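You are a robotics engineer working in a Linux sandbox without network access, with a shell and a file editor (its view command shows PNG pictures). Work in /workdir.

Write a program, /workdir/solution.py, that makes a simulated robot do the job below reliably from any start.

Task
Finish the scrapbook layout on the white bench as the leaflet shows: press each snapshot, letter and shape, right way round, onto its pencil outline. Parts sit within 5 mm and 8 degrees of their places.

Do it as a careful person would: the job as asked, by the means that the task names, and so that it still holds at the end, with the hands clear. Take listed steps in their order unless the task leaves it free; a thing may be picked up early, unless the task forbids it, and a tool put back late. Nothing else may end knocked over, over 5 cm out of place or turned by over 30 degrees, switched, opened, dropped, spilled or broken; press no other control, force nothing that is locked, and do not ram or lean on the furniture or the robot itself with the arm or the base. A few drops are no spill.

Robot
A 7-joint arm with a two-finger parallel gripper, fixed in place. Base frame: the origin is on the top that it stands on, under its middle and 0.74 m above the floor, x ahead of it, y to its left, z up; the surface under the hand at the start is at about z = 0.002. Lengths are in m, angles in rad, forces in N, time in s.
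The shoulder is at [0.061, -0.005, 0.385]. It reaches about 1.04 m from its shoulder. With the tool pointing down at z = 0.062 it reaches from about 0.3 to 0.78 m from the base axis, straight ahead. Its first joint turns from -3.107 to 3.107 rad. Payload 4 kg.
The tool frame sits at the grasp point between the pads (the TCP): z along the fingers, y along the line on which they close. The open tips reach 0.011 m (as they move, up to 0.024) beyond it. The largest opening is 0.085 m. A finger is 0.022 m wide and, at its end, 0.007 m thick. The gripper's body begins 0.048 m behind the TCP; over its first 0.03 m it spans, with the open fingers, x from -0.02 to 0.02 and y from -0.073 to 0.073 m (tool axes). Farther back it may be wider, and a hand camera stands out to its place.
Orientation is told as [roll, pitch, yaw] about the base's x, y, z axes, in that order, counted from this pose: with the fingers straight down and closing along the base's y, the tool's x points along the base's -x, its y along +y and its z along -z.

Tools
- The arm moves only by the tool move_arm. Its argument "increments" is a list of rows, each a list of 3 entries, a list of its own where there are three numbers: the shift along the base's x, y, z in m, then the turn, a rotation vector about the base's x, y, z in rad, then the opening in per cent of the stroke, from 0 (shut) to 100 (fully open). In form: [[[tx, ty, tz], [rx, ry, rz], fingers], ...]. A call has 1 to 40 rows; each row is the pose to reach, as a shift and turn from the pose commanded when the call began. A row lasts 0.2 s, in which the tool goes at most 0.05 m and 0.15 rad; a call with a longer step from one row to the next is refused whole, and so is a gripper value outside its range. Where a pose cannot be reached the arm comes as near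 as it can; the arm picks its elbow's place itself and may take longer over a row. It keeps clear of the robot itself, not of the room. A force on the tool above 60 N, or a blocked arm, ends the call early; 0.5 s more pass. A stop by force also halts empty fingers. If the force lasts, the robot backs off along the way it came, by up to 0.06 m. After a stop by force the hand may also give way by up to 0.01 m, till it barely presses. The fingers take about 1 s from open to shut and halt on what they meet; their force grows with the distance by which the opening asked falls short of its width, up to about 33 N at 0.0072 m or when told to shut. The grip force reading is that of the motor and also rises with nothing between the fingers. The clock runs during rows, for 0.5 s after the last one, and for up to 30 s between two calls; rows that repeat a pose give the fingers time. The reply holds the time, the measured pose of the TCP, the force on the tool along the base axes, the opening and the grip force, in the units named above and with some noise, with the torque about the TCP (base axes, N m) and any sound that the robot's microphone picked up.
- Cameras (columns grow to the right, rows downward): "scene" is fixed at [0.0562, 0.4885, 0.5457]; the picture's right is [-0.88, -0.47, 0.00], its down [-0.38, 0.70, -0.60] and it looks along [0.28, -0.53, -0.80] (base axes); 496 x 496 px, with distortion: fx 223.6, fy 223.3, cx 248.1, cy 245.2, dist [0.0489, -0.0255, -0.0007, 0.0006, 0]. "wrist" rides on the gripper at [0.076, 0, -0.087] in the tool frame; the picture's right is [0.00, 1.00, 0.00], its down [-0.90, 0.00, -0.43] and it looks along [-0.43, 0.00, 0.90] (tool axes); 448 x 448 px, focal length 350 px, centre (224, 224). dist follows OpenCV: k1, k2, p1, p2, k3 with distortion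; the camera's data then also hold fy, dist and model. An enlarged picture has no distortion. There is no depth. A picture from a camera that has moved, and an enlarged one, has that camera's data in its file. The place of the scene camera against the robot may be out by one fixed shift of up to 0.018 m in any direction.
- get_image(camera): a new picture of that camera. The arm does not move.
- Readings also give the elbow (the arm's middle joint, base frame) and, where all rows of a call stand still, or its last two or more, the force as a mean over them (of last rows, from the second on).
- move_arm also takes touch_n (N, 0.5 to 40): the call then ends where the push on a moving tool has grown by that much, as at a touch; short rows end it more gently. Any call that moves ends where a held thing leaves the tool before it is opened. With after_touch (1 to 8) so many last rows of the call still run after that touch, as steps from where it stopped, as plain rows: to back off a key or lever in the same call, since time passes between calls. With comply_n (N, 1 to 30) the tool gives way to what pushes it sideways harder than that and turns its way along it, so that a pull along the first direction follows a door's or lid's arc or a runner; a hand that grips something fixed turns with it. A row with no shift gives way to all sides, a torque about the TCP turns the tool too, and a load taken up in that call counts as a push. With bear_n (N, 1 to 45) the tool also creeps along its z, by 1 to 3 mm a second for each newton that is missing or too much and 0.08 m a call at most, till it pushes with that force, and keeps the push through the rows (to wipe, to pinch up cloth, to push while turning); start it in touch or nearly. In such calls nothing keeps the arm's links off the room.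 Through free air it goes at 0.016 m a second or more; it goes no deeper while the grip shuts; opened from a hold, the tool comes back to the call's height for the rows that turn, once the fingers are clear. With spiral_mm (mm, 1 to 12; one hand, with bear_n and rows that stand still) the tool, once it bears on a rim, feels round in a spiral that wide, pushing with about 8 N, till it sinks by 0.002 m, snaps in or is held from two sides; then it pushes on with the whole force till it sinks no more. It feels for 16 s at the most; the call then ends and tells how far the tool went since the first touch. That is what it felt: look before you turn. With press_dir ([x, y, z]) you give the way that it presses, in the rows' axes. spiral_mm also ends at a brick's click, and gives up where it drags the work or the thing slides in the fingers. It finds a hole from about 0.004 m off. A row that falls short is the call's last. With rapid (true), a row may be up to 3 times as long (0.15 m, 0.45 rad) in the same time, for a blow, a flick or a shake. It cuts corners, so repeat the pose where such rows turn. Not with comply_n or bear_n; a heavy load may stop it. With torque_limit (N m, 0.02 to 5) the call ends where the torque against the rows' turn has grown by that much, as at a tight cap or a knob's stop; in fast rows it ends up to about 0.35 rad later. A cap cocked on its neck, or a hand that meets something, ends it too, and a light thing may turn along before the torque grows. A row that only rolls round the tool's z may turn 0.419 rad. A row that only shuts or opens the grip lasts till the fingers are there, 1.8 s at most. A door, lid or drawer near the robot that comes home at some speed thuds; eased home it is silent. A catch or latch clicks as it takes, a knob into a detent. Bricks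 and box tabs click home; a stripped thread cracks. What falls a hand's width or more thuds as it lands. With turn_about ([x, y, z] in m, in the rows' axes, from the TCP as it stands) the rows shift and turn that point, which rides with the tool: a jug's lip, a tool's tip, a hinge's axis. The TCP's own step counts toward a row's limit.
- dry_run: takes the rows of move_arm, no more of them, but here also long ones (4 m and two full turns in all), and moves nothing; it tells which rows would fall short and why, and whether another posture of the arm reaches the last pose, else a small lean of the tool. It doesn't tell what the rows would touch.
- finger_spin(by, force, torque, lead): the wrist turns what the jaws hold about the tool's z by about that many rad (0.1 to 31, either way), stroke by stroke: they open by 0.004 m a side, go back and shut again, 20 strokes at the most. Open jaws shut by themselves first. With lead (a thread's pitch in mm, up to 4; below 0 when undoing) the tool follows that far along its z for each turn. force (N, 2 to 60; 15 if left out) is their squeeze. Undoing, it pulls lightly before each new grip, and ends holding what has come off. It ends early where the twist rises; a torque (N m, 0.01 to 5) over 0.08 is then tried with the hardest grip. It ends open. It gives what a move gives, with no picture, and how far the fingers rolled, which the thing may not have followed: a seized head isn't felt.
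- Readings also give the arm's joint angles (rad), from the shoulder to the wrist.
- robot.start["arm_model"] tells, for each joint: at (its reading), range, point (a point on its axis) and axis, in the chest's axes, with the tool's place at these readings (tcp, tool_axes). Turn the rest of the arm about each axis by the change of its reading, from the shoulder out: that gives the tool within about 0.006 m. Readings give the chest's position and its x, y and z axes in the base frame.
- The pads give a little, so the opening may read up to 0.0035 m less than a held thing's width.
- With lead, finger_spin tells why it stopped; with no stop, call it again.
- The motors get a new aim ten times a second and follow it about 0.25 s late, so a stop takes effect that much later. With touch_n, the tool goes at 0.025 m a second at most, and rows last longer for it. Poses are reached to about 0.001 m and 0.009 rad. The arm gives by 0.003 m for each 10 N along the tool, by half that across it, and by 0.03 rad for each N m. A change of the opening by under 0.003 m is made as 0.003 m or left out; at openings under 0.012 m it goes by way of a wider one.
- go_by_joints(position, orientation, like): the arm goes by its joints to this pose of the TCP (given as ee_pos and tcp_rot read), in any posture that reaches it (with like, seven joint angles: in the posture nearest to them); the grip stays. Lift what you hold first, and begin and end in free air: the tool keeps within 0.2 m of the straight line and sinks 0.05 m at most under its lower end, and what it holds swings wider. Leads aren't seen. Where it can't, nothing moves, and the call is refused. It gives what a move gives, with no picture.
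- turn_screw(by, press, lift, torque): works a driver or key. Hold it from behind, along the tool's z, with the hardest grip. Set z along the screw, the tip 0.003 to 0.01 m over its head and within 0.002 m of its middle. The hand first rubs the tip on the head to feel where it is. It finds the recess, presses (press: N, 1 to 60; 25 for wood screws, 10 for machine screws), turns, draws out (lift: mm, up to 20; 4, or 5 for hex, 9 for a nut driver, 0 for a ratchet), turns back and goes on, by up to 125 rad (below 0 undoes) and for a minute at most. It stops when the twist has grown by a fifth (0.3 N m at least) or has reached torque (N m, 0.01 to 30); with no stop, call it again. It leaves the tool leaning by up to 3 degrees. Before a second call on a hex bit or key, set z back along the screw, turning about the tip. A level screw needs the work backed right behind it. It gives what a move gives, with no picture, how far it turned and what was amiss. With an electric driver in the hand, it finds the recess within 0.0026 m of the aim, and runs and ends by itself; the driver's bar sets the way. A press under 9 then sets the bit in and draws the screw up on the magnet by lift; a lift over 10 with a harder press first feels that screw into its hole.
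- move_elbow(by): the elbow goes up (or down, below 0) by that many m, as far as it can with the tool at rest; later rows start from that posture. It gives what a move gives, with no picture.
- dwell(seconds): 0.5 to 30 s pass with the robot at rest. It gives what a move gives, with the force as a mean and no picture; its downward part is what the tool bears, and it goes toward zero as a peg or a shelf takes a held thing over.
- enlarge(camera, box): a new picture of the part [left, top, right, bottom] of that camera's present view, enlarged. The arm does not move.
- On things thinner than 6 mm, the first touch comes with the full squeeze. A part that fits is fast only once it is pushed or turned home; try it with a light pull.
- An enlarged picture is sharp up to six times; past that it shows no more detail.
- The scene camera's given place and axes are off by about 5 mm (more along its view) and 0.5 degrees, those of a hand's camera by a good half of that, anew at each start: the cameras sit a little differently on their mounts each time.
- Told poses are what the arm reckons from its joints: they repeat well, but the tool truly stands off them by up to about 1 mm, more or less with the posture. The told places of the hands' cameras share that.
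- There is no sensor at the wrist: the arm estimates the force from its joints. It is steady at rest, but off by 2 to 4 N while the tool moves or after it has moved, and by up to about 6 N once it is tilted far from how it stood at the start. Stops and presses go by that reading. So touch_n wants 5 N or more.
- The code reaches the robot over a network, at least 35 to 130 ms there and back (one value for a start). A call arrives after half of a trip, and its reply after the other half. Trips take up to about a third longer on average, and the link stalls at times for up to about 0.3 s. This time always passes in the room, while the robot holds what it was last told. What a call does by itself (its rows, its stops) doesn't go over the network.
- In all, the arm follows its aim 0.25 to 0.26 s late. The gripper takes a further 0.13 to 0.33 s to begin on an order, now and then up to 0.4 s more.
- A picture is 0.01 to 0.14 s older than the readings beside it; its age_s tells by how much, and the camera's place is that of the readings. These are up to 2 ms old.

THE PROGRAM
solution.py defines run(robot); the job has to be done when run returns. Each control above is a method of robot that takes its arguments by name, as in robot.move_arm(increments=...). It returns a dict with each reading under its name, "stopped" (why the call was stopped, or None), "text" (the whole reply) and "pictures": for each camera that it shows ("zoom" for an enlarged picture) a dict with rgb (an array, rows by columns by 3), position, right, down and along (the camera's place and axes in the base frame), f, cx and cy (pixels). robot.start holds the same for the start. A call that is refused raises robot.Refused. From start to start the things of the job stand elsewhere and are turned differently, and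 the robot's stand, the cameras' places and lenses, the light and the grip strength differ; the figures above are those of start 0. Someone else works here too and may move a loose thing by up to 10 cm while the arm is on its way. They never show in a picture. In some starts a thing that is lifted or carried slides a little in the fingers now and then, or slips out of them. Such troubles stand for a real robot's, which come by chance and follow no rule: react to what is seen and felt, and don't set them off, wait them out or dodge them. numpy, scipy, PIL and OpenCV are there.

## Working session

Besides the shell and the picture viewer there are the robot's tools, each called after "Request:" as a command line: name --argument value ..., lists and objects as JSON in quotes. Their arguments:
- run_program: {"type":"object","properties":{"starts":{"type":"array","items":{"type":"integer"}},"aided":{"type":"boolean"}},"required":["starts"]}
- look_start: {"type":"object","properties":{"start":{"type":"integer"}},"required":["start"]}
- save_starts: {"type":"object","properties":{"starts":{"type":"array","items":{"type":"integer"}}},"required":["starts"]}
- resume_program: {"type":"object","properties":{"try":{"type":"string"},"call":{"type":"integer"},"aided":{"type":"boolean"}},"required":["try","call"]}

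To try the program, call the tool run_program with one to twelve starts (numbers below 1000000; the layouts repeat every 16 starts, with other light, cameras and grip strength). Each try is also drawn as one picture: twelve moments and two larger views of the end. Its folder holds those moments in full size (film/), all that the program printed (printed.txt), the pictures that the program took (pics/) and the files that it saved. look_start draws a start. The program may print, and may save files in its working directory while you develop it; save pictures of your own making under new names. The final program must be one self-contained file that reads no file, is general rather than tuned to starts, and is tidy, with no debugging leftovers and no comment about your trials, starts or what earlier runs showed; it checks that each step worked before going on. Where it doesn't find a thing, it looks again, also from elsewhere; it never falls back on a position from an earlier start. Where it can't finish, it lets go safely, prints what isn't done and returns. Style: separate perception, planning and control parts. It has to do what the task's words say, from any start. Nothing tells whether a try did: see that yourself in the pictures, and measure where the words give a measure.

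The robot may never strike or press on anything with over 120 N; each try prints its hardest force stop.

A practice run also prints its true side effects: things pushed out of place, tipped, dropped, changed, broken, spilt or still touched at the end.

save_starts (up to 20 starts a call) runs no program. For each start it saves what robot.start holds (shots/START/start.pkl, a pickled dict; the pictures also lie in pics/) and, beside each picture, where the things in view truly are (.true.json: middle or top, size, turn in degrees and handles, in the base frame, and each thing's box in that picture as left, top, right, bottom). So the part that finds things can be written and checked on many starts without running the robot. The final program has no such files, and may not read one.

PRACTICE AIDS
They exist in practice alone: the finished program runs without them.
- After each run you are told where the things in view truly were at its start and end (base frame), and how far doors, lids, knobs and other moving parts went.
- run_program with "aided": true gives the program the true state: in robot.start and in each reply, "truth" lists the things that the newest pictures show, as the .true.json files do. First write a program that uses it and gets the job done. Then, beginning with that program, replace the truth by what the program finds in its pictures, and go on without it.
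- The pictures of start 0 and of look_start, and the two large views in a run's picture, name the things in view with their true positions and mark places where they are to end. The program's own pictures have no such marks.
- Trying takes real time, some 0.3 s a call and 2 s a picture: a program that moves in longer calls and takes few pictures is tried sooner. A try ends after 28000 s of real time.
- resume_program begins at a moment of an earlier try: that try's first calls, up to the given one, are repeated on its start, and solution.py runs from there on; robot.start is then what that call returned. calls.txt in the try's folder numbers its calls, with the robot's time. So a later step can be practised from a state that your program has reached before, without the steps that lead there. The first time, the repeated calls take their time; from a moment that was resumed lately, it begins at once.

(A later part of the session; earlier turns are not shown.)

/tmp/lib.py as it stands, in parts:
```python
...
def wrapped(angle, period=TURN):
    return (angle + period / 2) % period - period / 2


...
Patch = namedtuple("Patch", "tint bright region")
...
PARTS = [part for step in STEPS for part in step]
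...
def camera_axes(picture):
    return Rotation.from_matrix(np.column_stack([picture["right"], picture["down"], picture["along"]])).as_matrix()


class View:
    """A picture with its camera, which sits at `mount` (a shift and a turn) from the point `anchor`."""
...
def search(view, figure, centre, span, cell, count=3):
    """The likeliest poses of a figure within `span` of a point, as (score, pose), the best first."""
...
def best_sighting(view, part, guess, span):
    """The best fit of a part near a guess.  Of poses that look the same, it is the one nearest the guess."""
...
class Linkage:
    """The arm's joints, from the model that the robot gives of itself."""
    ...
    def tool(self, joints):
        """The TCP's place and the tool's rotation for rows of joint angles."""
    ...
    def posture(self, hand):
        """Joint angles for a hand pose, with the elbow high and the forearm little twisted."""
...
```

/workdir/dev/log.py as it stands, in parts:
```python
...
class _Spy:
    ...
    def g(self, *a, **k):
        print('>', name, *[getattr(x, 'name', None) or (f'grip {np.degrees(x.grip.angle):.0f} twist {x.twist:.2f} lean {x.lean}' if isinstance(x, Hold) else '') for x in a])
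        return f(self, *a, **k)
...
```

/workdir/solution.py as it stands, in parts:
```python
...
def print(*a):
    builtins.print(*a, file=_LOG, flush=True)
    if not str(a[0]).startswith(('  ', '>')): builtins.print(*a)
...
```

```bash
cd /workdir && cp solution.py /tmp/solution_008.py && cat /tmp/lib.py > solution.py && cat >> solution.py <<'E'

def run(robot):
    np.set_printoptions(precision=3,suppress=True,linewidth=200)
    L=Linkage(robot.start); q0=np.array(robot.start['joint angles'])
    for h in [[0.35,0.12,0.2,0,0.0],[0.35,0.12,0.2,-5.0,0.0],[0.3,0.45,0.12,-4.7,0.7],[0.3,-0.2,0.12,-1.57,0.3],[0.3,0.45,0.12,-1.57,0.0],[0.3,0.44,0.12,-1.57,0.0],[0.2024,0.0174,0.1,-4.71,0.6],[0.3,0.45,0.1,-4.71,0.6]]:
        h=np.array(h); q=L.posture(h)
        pl,ro=L.tool(np.linspace(q0,q,21))
        line=np.linspace(pl[0],pl[-1],21)
        print('goal',h,'q',q,'max dq',abs(q-q0).max(),'pred dev',np.linalg.norm(pl-line,axis=1).max(),'min z',pl[:,2].min())
        try:
            r=robot.go_by_joints(position=h[:3].tolist(),orientation=[0,h[4],float(wrapped(h[3]))],like=q.tolist())
            print(r['text']); q0=np.array(r['joint angles'])
        except robot.Refused as e: print('refused',e)
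E
```

```text
(no output)
```

Request:
run_program --starts '[0]' --aided true

```text
start 0: the program ran to its end; ended at 63 s after 8 calls; force stops 0; side effects: none; picture: runs/009_start0/film.png
truly, at the start (base frame, m): foam sticker c middle [0.318, 0.411, 0.014], turned -90.0 degrees; foam sticker r middle [0.396, 0.477, 0.014], turned -90.0 degrees; foam sticker o middle [0.24, 0.345, 0.014], turned -90.0 degrees; foam sticker p middle [0.318, 0.477, 0.014], turned -90.0 degrees; foam sticker f middle [0.24, 0.477, 0.014], turned -90.0 degrees; foam sticker u middle [0.396, 0.411, 0.014], turned -90.0 degrees; foam sticker n middle [0.318, 0.345, 0.014], turned -90.0 degrees; teal framed snapshot middle [0.39, -0.162, 0.014], turned -90.0 degrees; pink framed snapshot middle [0.27, -0.115, 0.014], turned -90.0 degrees; green framed snapshot middle [0.27, -0.21, 0.014], turned -90.0 degrees; red foam heart middle [0.237, 0.411, 0.014], turned -90.0 degrees; blue foam flower middle [0.396, 0.345, 0.015], turned -90.0 degrees; scrapbook layout leaflet middle [0.586, 0.114, 0.133], turned -89.0 degrees; pencil marked layout sheet middle [0.31, 0.12, 0.004], turned -90.0 degrees
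truly, at the end (base frame, m): foam sticker c middle [0.318, 0.411, 0.014], turned -90.0 degrees; foam sticker r middle [0.396, 0.477, 0.014], turned -90.0 degrees; foam sticker o middle [0.24, 0.345, 0.014], turned -90.0 degrees; foam sticker p middle [0.318, 0.477, 0.014], turned -90.0 degrees; foam sticker f middle [0.24, 0.477, 0.014], turned -90.0 degrees; foam sticker u middle [0.396, 0.411, 0.014], turned -90.0 degrees; foam sticker n middle [0.318, 0.345, 0.014], turned -90.0 degrees; teal framed snapshot middle [0.39, -0.162, 0.014], turned -90.0 degrees; pink framed snapshot middle [0.27, -0.115, 0.014], turned -90.0 degrees; green framed snapshot middle [0.27, -0.21, 0.014], turned -90.0 degrees; red foam heart middle [0.237, 0.411, 0.014], turned -90.0 degrees; blue foam flower middle [0.396, 0.345, 0.015], turned -90.0 degrees; pencil marked layout sheet middle [0.31, 0.12, 0.004], turned -90.0 degrees
.10161598441852762
t: 38.2
ee_pos: [0.2999, -0.2004, 0.12]
tcp_rot: [-0.002, 0.306, -1.569]
ft_force: [1.2, 0.6, 1.2]
torque: [-0.08, 0.2, -0.22]
gripper_width: 0.0853
grasp_force: 0.0
joint angles: [-0.967, 0.696, -0.11, 2.086, -0.213, 0.609, 2.635]
elbow: [0.2091, -0.225, 0.7079]
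chest position: [0.0, -0.0, 0.3847]
chest axes: [[1.0, 0.0, 0.0], [0.0, 1.0, 0.0], [0.0, 0.0, 1.0]]
goal [ 0.3   0.45  0.12 -1.57  0.  ] q [1.078 0.823 0.    1.622 0.    0.696 0.493] max dq 2.141628173689413 pred dev 0.1740256190920138 min z 0.11344197440895346
t: 45.2
ee_pos: [0.2996, 0.4494, 0.12]
tcp_rot: [-0.002, -0.004, -1.567]
ft_force: [1.6, 0.5, 1.3]
torque: [-0.09, 0.22, -0.02]
gripper_width: 0.0853
grasp_force: 0.1
joint angles: [1.084, 0.824, 0.009, 1.62, -0.01, 0.7, 0.504]
elbow: [0.209, 0.27, 0.6702]
chest position: [0.0, -0.0, 0.3847]
chest axes: [[1.0, 0.0, 0.0], [0.0, 1.0, 0.0], [0.0, 0.0, 1.0]]
goal [ 0.3   0.44  0.12 -1.57  0.  ] q [1.069 0.81  0.    1.656 0.    0.675 0.503] max dq 0.03615104849462303 pred dev 4.81821461968168e-05 min z 0.11999921291838045
t: 46.4
ee_pos: [0.2997, 0.44, 0.1195]
tcp_rot: [-0.002, -0.002, -1.567]
ft_force: [2.5, 0.2, 0.5]
torque: [0.17, 0.42, -0.07]
gripper_width: 0.0853
grasp_force: 0.0
joint angles: [1.072, 0.812, 0.005, 1.655, -0.009, 0.679, 0.511]
elbow: [0.211, 0.2661, 0.6739]
chest position: [0.0, -0.0, 0.3847]
chest axes: [[1.0, 0.0, 0.0], [0.0, 1.0, 0.0], [0.0, 0.0, 1.0]]
goal [ 0.202  0.017  0.1   -4.71   0.6  ] q [ 1.111  0.874  0.251  2.511  0.543  0.325 -3.034] max dq 3.5453299999988612 pred dev 0.051822674129028724 min z 0.06665367545686302
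t: 57.5
ee_pos: [0.2037, 0.0193, 0.0997]
tcp_rot: [0.005, 0.602, 1.571]
ft_force: [2.5, 0.9, -1.1]
torque: [-0.08, 0.23, -0.1]
gripper_width: 0.0853
grasp_force: 0.0
joint angles: [1.131, 0.871, 0.278, 2.532, 0.546, 0.284, -3.033]
elbow: [0.2029, 0.2899, 0.654]
chest position: [0.0, -0.0, 0.3847]
chest axes: [[1.0, 0.0, 0.0], [0.0, 1.0, 0.0], [0.0, 0.0, 1.0]]
goal [ 0.3   0.45  0.1  -4.71  0.6 ] q [ 1.215  1.25   0.036  0.861  0.176  1.595 -2.809] max dq 1.6714435936519147 pred dev 0.09216012492631478 min z 0.0570083956893519
t: 62.6
ee_pos: [0.2998, 0.4501, 0.0997]
tcp_rot: [-0.004, 0.604, 1.571]
ft_force: [2.0, 0.1, -1.2]
torque: [0.16, 0.1, -0.02]
gripper_width: 0.0853
grasp_force: 0.0
joint angles: [1.23, 1.253, 0.073, 0.857, 0.148, 1.597, -2.796]
elbow: [0.1991, 0.3748, 0.516]
chest position: [0.0, -0.0, 0.3847]
chest axes: [[1.0, 0.0, 0.0], [0.0, 1.0, 0.0], [0.0, 0.0, 1.0]]
```

```bash
cd /workdir && grep -v "^ft_\|^torque\|^grip\|^grasp\|^chest" runs/009_start0/printed.txt | head -40; cat runs/009_start0/calls.txt; ls runs/009_start0/film
```

```text
goal [0.35 0.12 0.2  0.   0.  ] q [0.388 0.365 0.    2.229 0.    0.548 2.753] max dq 0.4500259980401648 pred dev 0.008181669549563323 min z 0.2000000000571634
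t: 2.0
ee_pos: [0.35, 0.1198, 0.2001]
tcp_rot: [0.0, 0.002, 0.004]
joint angles: [0.349, 0.367, -0.047, 2.227, 0.03, 0.55, 2.726]
elbow: [0.2029, 0.0461, 0.778]
goal [ 0.35  0.12  0.2  -5.    0.  ] q [ 0.388  0.365  0.     2.229  0.     0.548 -2.246] max dq 4.972416571747559 pred dev 0.00016343706123781747 min z 0.1998907143964396
t: 17.1
ee_pos: [0.3503, 0.1198, 0.1997]
tcp_rot: [-0.003, 0.002, 1.288]
joint angles: [0.435, 0.365, 0.056, 2.231, -0.031, 0.546, -2.21]
elbow: [0.198, 0.0579, 0.7779]
goal [ 0.3   0.45  0.12 -4.7   0.7 ] q [ 1.23   1.314  0.041  0.697  0.204  1.787 -2.789] max dq 1.5337141469960889 pred dev 0.07114887658921176 min z 0.11999991420357814
t: 21.8
ee_pos: [0.2997, 0.4496, 0.1203]
tcp_rot: [0.0, 0.698, 1.587]
joint angles: [1.239, 1.311, 0.066, 0.705, 0.183, 1.78, -2.779]
elbow: [0.1979, 0.3829, 0.4931]
goal [ 0.3  -0.2   0.12 -1.57  0.3 ] q [-0.934  0.69  -0.067  2.093 -0.26   0.608  2.68 ] max dq 5.45926715123464 pred dev 0.1917679209977454 min z 0.10161598441852762
t: 38.2
ee_pos: [0.2999, -0.2004, 0.12]
tcp_rot: [-0.002, 0.306, -1.569]
joint angles: [-0.967, 0.696, -0.11, 2.086, -0.213, 0.609, 2.635]
elbow: [0.2091, -0.225, 0.7079]
goal [ 0.3   0.45  0.12 -1.57  0.  ] q [1.078 0.823 0.    1.622 0.    0.696 0.493] max dq 2.141628173689413 pred dev 0.1740256190920138 min z 0.11344197440895346
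t: 45.2
ee_pos: [0.2996, 0.4494, 0.12]
tcp_rot: [-0.002, -0.004, -1.567]
joint angles: [1.084, 0.824, 0.009, 1.62, -0.01, 0.7, 0.504]
elbow: [0.209, 0.27, 0.6702]
goal [ 0.3   0.44  0.12 -1.57  0.  ] q [1.069 0.81  0.    1.656 0.    0.675 0.503] max dq 0.03615104849462303 pred dev 4.81821461968168e-05 min z 0.11999921291838045
t: 46.4
ee_pos: [0.2997, 0.44, 0.1195]
tcp_rot: [-0.002, -0.002, -1.567]
joint angles: [1.072, 0.812, 0.005, 1.655, -0.009, 0.679, 0.511]
elbow: [0.211, 0.2661, 0.6739]
goal [ 0.202  0.017  0.1   -4.71   0.6  ] q [ 1.111  0.874  0.251  2.511  0.543  0.325 -3.034] max dq 3.5453299999988612 pred dev 0.051822674129028724 min z 0.06665367545686302
t: 57.5
ee_pos: [0.2037, 0.0193, 0.0997]
tcp_rot: [0.005, 0.602, 1.571]
1 2.0 s go_by_joints
2 17.1 s go_by_joints
3 21.8 s go_by_joints
4 38.2 s go_by_joints
5 45.2 s go_by_joints
6 46.4 s go_by_joints
7 57.5 s go_by_joints
8 62.6 s go_by_joints
00_0s.png
01_17s.png
02_17s.png
03_38s.png
04_38s.png
05_45s.png
06_45s.png
07_57s.png
08_57s.png
09_63s.png
10_63s.png
11_63s.png
```

View /workdir/runs/009_start0/film.png

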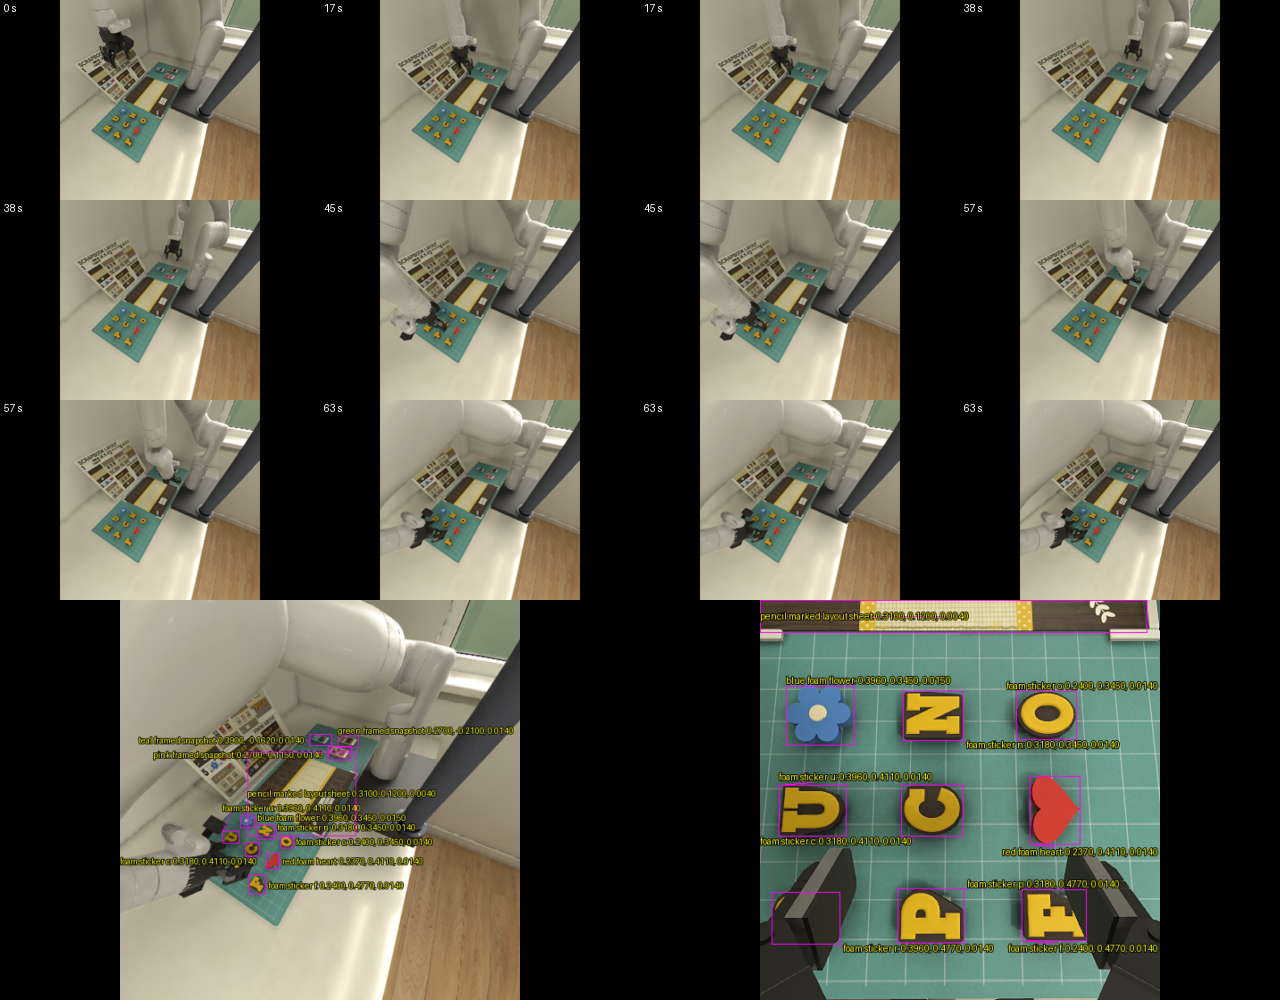

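```bash
cd /workdir && cat > dev/t5.py <<'E'
import pickle,re,time,numpy as np,copy
exec(open('/tmp/lib.py').read())
np.set_printoptions(precision=2,suppress=True,linewidth=200)
s=pickle.load(open('shots/0/start.pkl','rb'))
p=s['pictures']['wrist']; lever=camera_axes(p).T@(p['position']-np.array(s['ee_pos']))
mount=np.append(lever,np.zeros(3))+1e-3*np.array([1.3197,1.172,-4.4344,2.7844,4.0599,8.1608])
S={n:(name,r,last) for n,name,r,last in pickle.load(open('runs/008_start0/store.pkl','rb'))}
L=open('runs/008_start0/log.txt').read().split('\n')
def squashed(part,g,ratio):
    d=np.array([np.cos(g.angle),np.sin(g.angle)]); M=np.eye(2)+(ratio-1)*np.outer(d,d)
    f=lambda rings:[r@M for r in rings]
    q=copy.copy(part)
    q.patches=[Patch(p.tint,f(p.bright),f(p.region)) for p in part.patches]
    q.edges=[e._replace(points=e.points@M) for e in part.edges]
    return q
for i,l in enumerate(L):
    m=re.match(r'> carry (.*) grip (\d+)',l)
    if not m or 'sight' not in L[i+3]: continue
    part=[p for p in PARTS if p.name==m[1]][0]; g=[g for g in part.grips if round(np.degrees(g.angle))==int(m[2])][0]
    n=int(re.match(r'\s+#(\d+)',L[i+2])[1])+1; w=float(re.search(r' w (\S+)',L[i+2])[1])
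    seen=np.array(re.search(r'\[(.*?)\]',L[i+3])[1].split(),float); err=np.array(re.search(r'err \[(.*?)\]',L[i+3])[1].split(),float)
    true=seen-err*[1e-3,1e-3,1e-3,np.pi/180]
    name,r,last=S[n]; view=View(r['pictures']['wrist'],last['ee_pos'],mount)
    print(part.name,'w ratio %.3f'%(w/g.width))
    for ratio in (1,0.95,0.9,0.85,0.8,0.75):
        sg=best_sighting(view,squashed(part,g,ratio),true,0.015)
        print('   ',ratio,'like %.2f share %.2f'%(sg.likeness,sg.edge_share),(sg.pose-true)*[1e3,1e3,1e3,57.3])
E
python3 dev/t5.py
```

```text
green snapshot w ratio 0.998
    1 like 0.85 share 1.00 [ 0.32  0.41 -0.2  -0.4 ]
    0.95 like 0.73 share 0.70 [ 0.25 -0.78 -0.28 -0.44]
    0.9 like 0.66 share 0.70 [ 0.24 -1.93 -0.29 -0.44]
    0.85 like 0.66 share 0.71 [ 0.3   3.9  -0.28 -0.43]
    0.8 like 0.67 share 0.70 [ 0.22 -4.23 -0.28 -0.42]
    0.75 like 0.68 share 0.70 [ 0.21 -5.38 -0.27 -0.41]
pink snapshot w ratio 0.998
    1 like 0.82 share 1.00 [0.59 0.01 0.22 0.1 ]
    0.95 like 0.69 share 0.71 [ 0.35 -1.27 -0.03  0.04]
    0.9 like 0.64 share 0.72 [ 0.35 -2.41 -0.01  0.05]
    0.85 like 0.67 share 0.71 [ 0.45  3.59 -0.02  0.12]
    0.8 like 0.67 share 0.72 [ 0.47  4.74 -0.02  0.11]
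    0.75 like 0.68 share 0.76 [ 0.24 -5.89 -0.07  0.04]
teal snapshot w ratio 0.998
    1 like 0.84 share 1.00 [-0.22 -0.5  -0.31 -0.  ]
    0.95 like 0.70 share 0.72 [-0.41  0.8  -0.67 -0.01]
    0.9 like 0.68 share 0.70 [-0.38  1.94 -0.65 -0.  ]
    0.85 like 0.73 share 0.70 [-0.48 -4.07 -0.59 -0.1 ]
    0.8 like 0.73 share 0.70 [-0.34  4.24 -0.67  0.02]
    0.75 like 0.73 share 0.70 [-0.32  5.4  -0.68  0.02]
letter P w ratio 0.918
    1 like 0.80 share 0.51 [-0.22  0.81 -0.6   0.21]
    0.95 like 0.87 share 0.61 [ 0.24  1.03 -0.91  0.13]
    0.9 like 0.92 share 0.99 [ 0.47  0.4  -0.11  0.  ]
    0.85 like 0.92 share 0.87 [ 0.55 -2.58  4.01  0.29]
    0.8 like 0.89 share 0.53 [ 1.23 -1.83  2.86  0.09]
    0.75 like 0.77 share 0.51 [ 2.85 -0.59  1.19  0.15]
letter O w ratio 0.912
    1 like 0.76 share 0.48 [ 0.52 -4.92 -7.18 -0.08]
    0.95 like 0.81 share 0.71 [ 0.41 -2.66 -3.95 -1.69]
    0.9 like 0.84 share 1.00 [ 0.41  0.14 -0.18 -2.38]
    0.85 like 0.83 share 0.79 [ 0.34  2.89  3.54 -0.68]
    0.8 like 0.81 share 0.45 [ 0.56  3.89  4.81 -1.3 ]
    0.75 like 0.67 share 0.33 [ 0.41  0.53  0.38 -2.  ]
letter R w ratio 0.912
    1 like 0.74 share 0.38 [ 0.67 -4.35 -6.45  3.89]
    0.95 like 0.81 share 0.58 [ 0.62 -2.35 -3.61  2.42]
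    0.9 like 0.86 share 0.97 [ 0.67  0.12 -0.08  0.69]
    0.85 like 0.86 share 0.88 [ 0.75  2.45  3.32 -0.05]
    0.8 like 0.81 share 0.57 [ 1.09  0.95  1.04 -0.29]
    0.75 like 0.72 share 0.43 [ 3.25  0.08 -0.32  0.36]
letter C w ratio 0.912
    1 like 0.80 share 0.55 [ 0.49 -5.84 -9.95 -1.46]
    0.95 like 0.84 share 0.71 [ 0.63 -1.99 -4.41 -2.26]
    0.9 like 0.86 share 0.99 [ 0.59  0.9  -0.45 -0.68]
    0.85 like 0.81 share 0.81 [ 0.58  4.12  4.48 -0.65]
    0.8 like 0.75 share 0.61 [ 0.62  7.56  9.6  -0.22]
    0.75 like 0.72 share 0.39 [ 1.26  6.65  8.4  -6.63]
letter N w ratio 0.912
    1 like 0.79 share 0.63 [-1.7   0.48  0.1  -0.5 ]
    0.95 like 0.87 share 0.73 [-0.78  0.47  0.07 -0.47]
    0.9 like 0.95 share 0.96 [ 0.23  0.49 -0.69 -0.35]
    0.85 like 0.95 share 0.81 [ 0.48  0.48  0.37 -0.57]
    0.8 like 0.91 share 0.64 [ 0.95  0.47  0.18 -0.48]
    0.75 like 0.81 share 0.58 [ 2.75  0.46  0.23 -0.47]
letter U w ratio 0.918
    1 like 0.80 share 0.63 [-1.59  0.04  0.33 -0.43]
    0.95 like 0.89 share 0.82 [-0.64  0.11 -0.11 -0.56]
    0.9 like 0.95 share 1.00 [ 0.15 -0.01  0.54 -0.49]
    0.85 like 0.93 share 0.77 [ 0.86 -0.17  1.62 -0.66]
    0.8 like 0.84 share 0.71 [ 1.88 -0.05  0.9  -0.62]
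    0.75 like 0.76 share 0.62 [-2.32  0.06  0.06 -0.24]
letter F w ratio 0.932
    1 like 0.82 share 0.60 [-0.51 -0.1   0.98 -0.34]
    0.95 like 0.91 share 0.65 [ 0.04  1.56 -7.15 -0.32]
    0.9 like 0.95 share 1.00 [ 0.06  0.01  0.56 -0.51]
    0.85 like 0.92 share 0.80 [ 0.09 -2.    7.51 -0.65]
    0.8 like 0.86 share 0.66 [ 1.78 -0.14  1.1  -0.39]
    0.75 like 0.83 share 0.59 [ 0.59 -0.11  1.04 -0.45]
flower w ratio 0.897
    1 like 0.70 share 0.29 [-2.5  -5.05 -7.87 -0.4 ]
    0.95 like 0.73 share 0.24 [-1.31 -3.04 -4.97  1.66]
    0.9 like 0.75 share 0.20 [-0.1  -0.57 -2.23  3.77]
    0.85 like 0.72 share 0.17 [0.91 0.23 0.14 3.98]
    0.8 like 0.64 share 0.17 [ 0.82  0.37 -0.67  6.07]
    0.75 like 0.53 share 0.15 [ 0.37 -0.38 -1.84  8.15]
heart w ratio 0.927
    1 like 0.79 share 0.65 [-2.28 -0.05 -3.58  0.11]
    0.95 like 0.83 share 0.92 [-1.11 -0.01 -1.93 -0.3 ]
    0.9 like 0.84 share 0.85 [ 1.46  0.04  1.72 -0.61]
    0.85 like 0.83 share 0.55 [ 3.13  0.55  4.32 -1.96]
    0.8 like 0.82 share 0.44 [ 2.6  -0.55  3.97  1.67]
    0.75 like 0.79 share 0.41 [ 2.63 -0.55  4.1   1.81]
heart w ratio 0.920
    1 like 0.80 share 0.56 [-3.16 -0.58 -3.82  0.42]
    0.95 like 0.83 share 0.89 [-1.48 -0.51 -1.53 -0.42]
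    0.9 like 0.85 share 0.88 [ 0.94 -0.5   1.86 -0.69]
    0.85 like 0.84 share 0.58 [ 1.59 -0.95  3.21  1.01]
    0.8 like 0.81 share 0.41 [ 3.69  0.27  6.1  -3.38]
    0.75 like 0.80 share 0.42 [ 2.47 -1.05  4.87  1.51]
heart w ratio 0.920
    1 like 0.80 share 0.62 [-1.7   0.07 -3.2   0.32]
    0.95 like 0.84 share 0.92 [-0.77  0.03 -1.89 -0.27]
    0.9 like 0.85 share 0.89 [ 1.74  0.05  1.67 -0.62]
    0.85 like 0.84 share 0.56 [ 3.78  0.5   4.81 -1.96]
    0.8 like 0.83 share 0.43 [ 3.2  -0.51  4.23  1.41]
    0.75 like 0.80 share 0.39 [ 2.98 -0.49  4.17  1.29]
```

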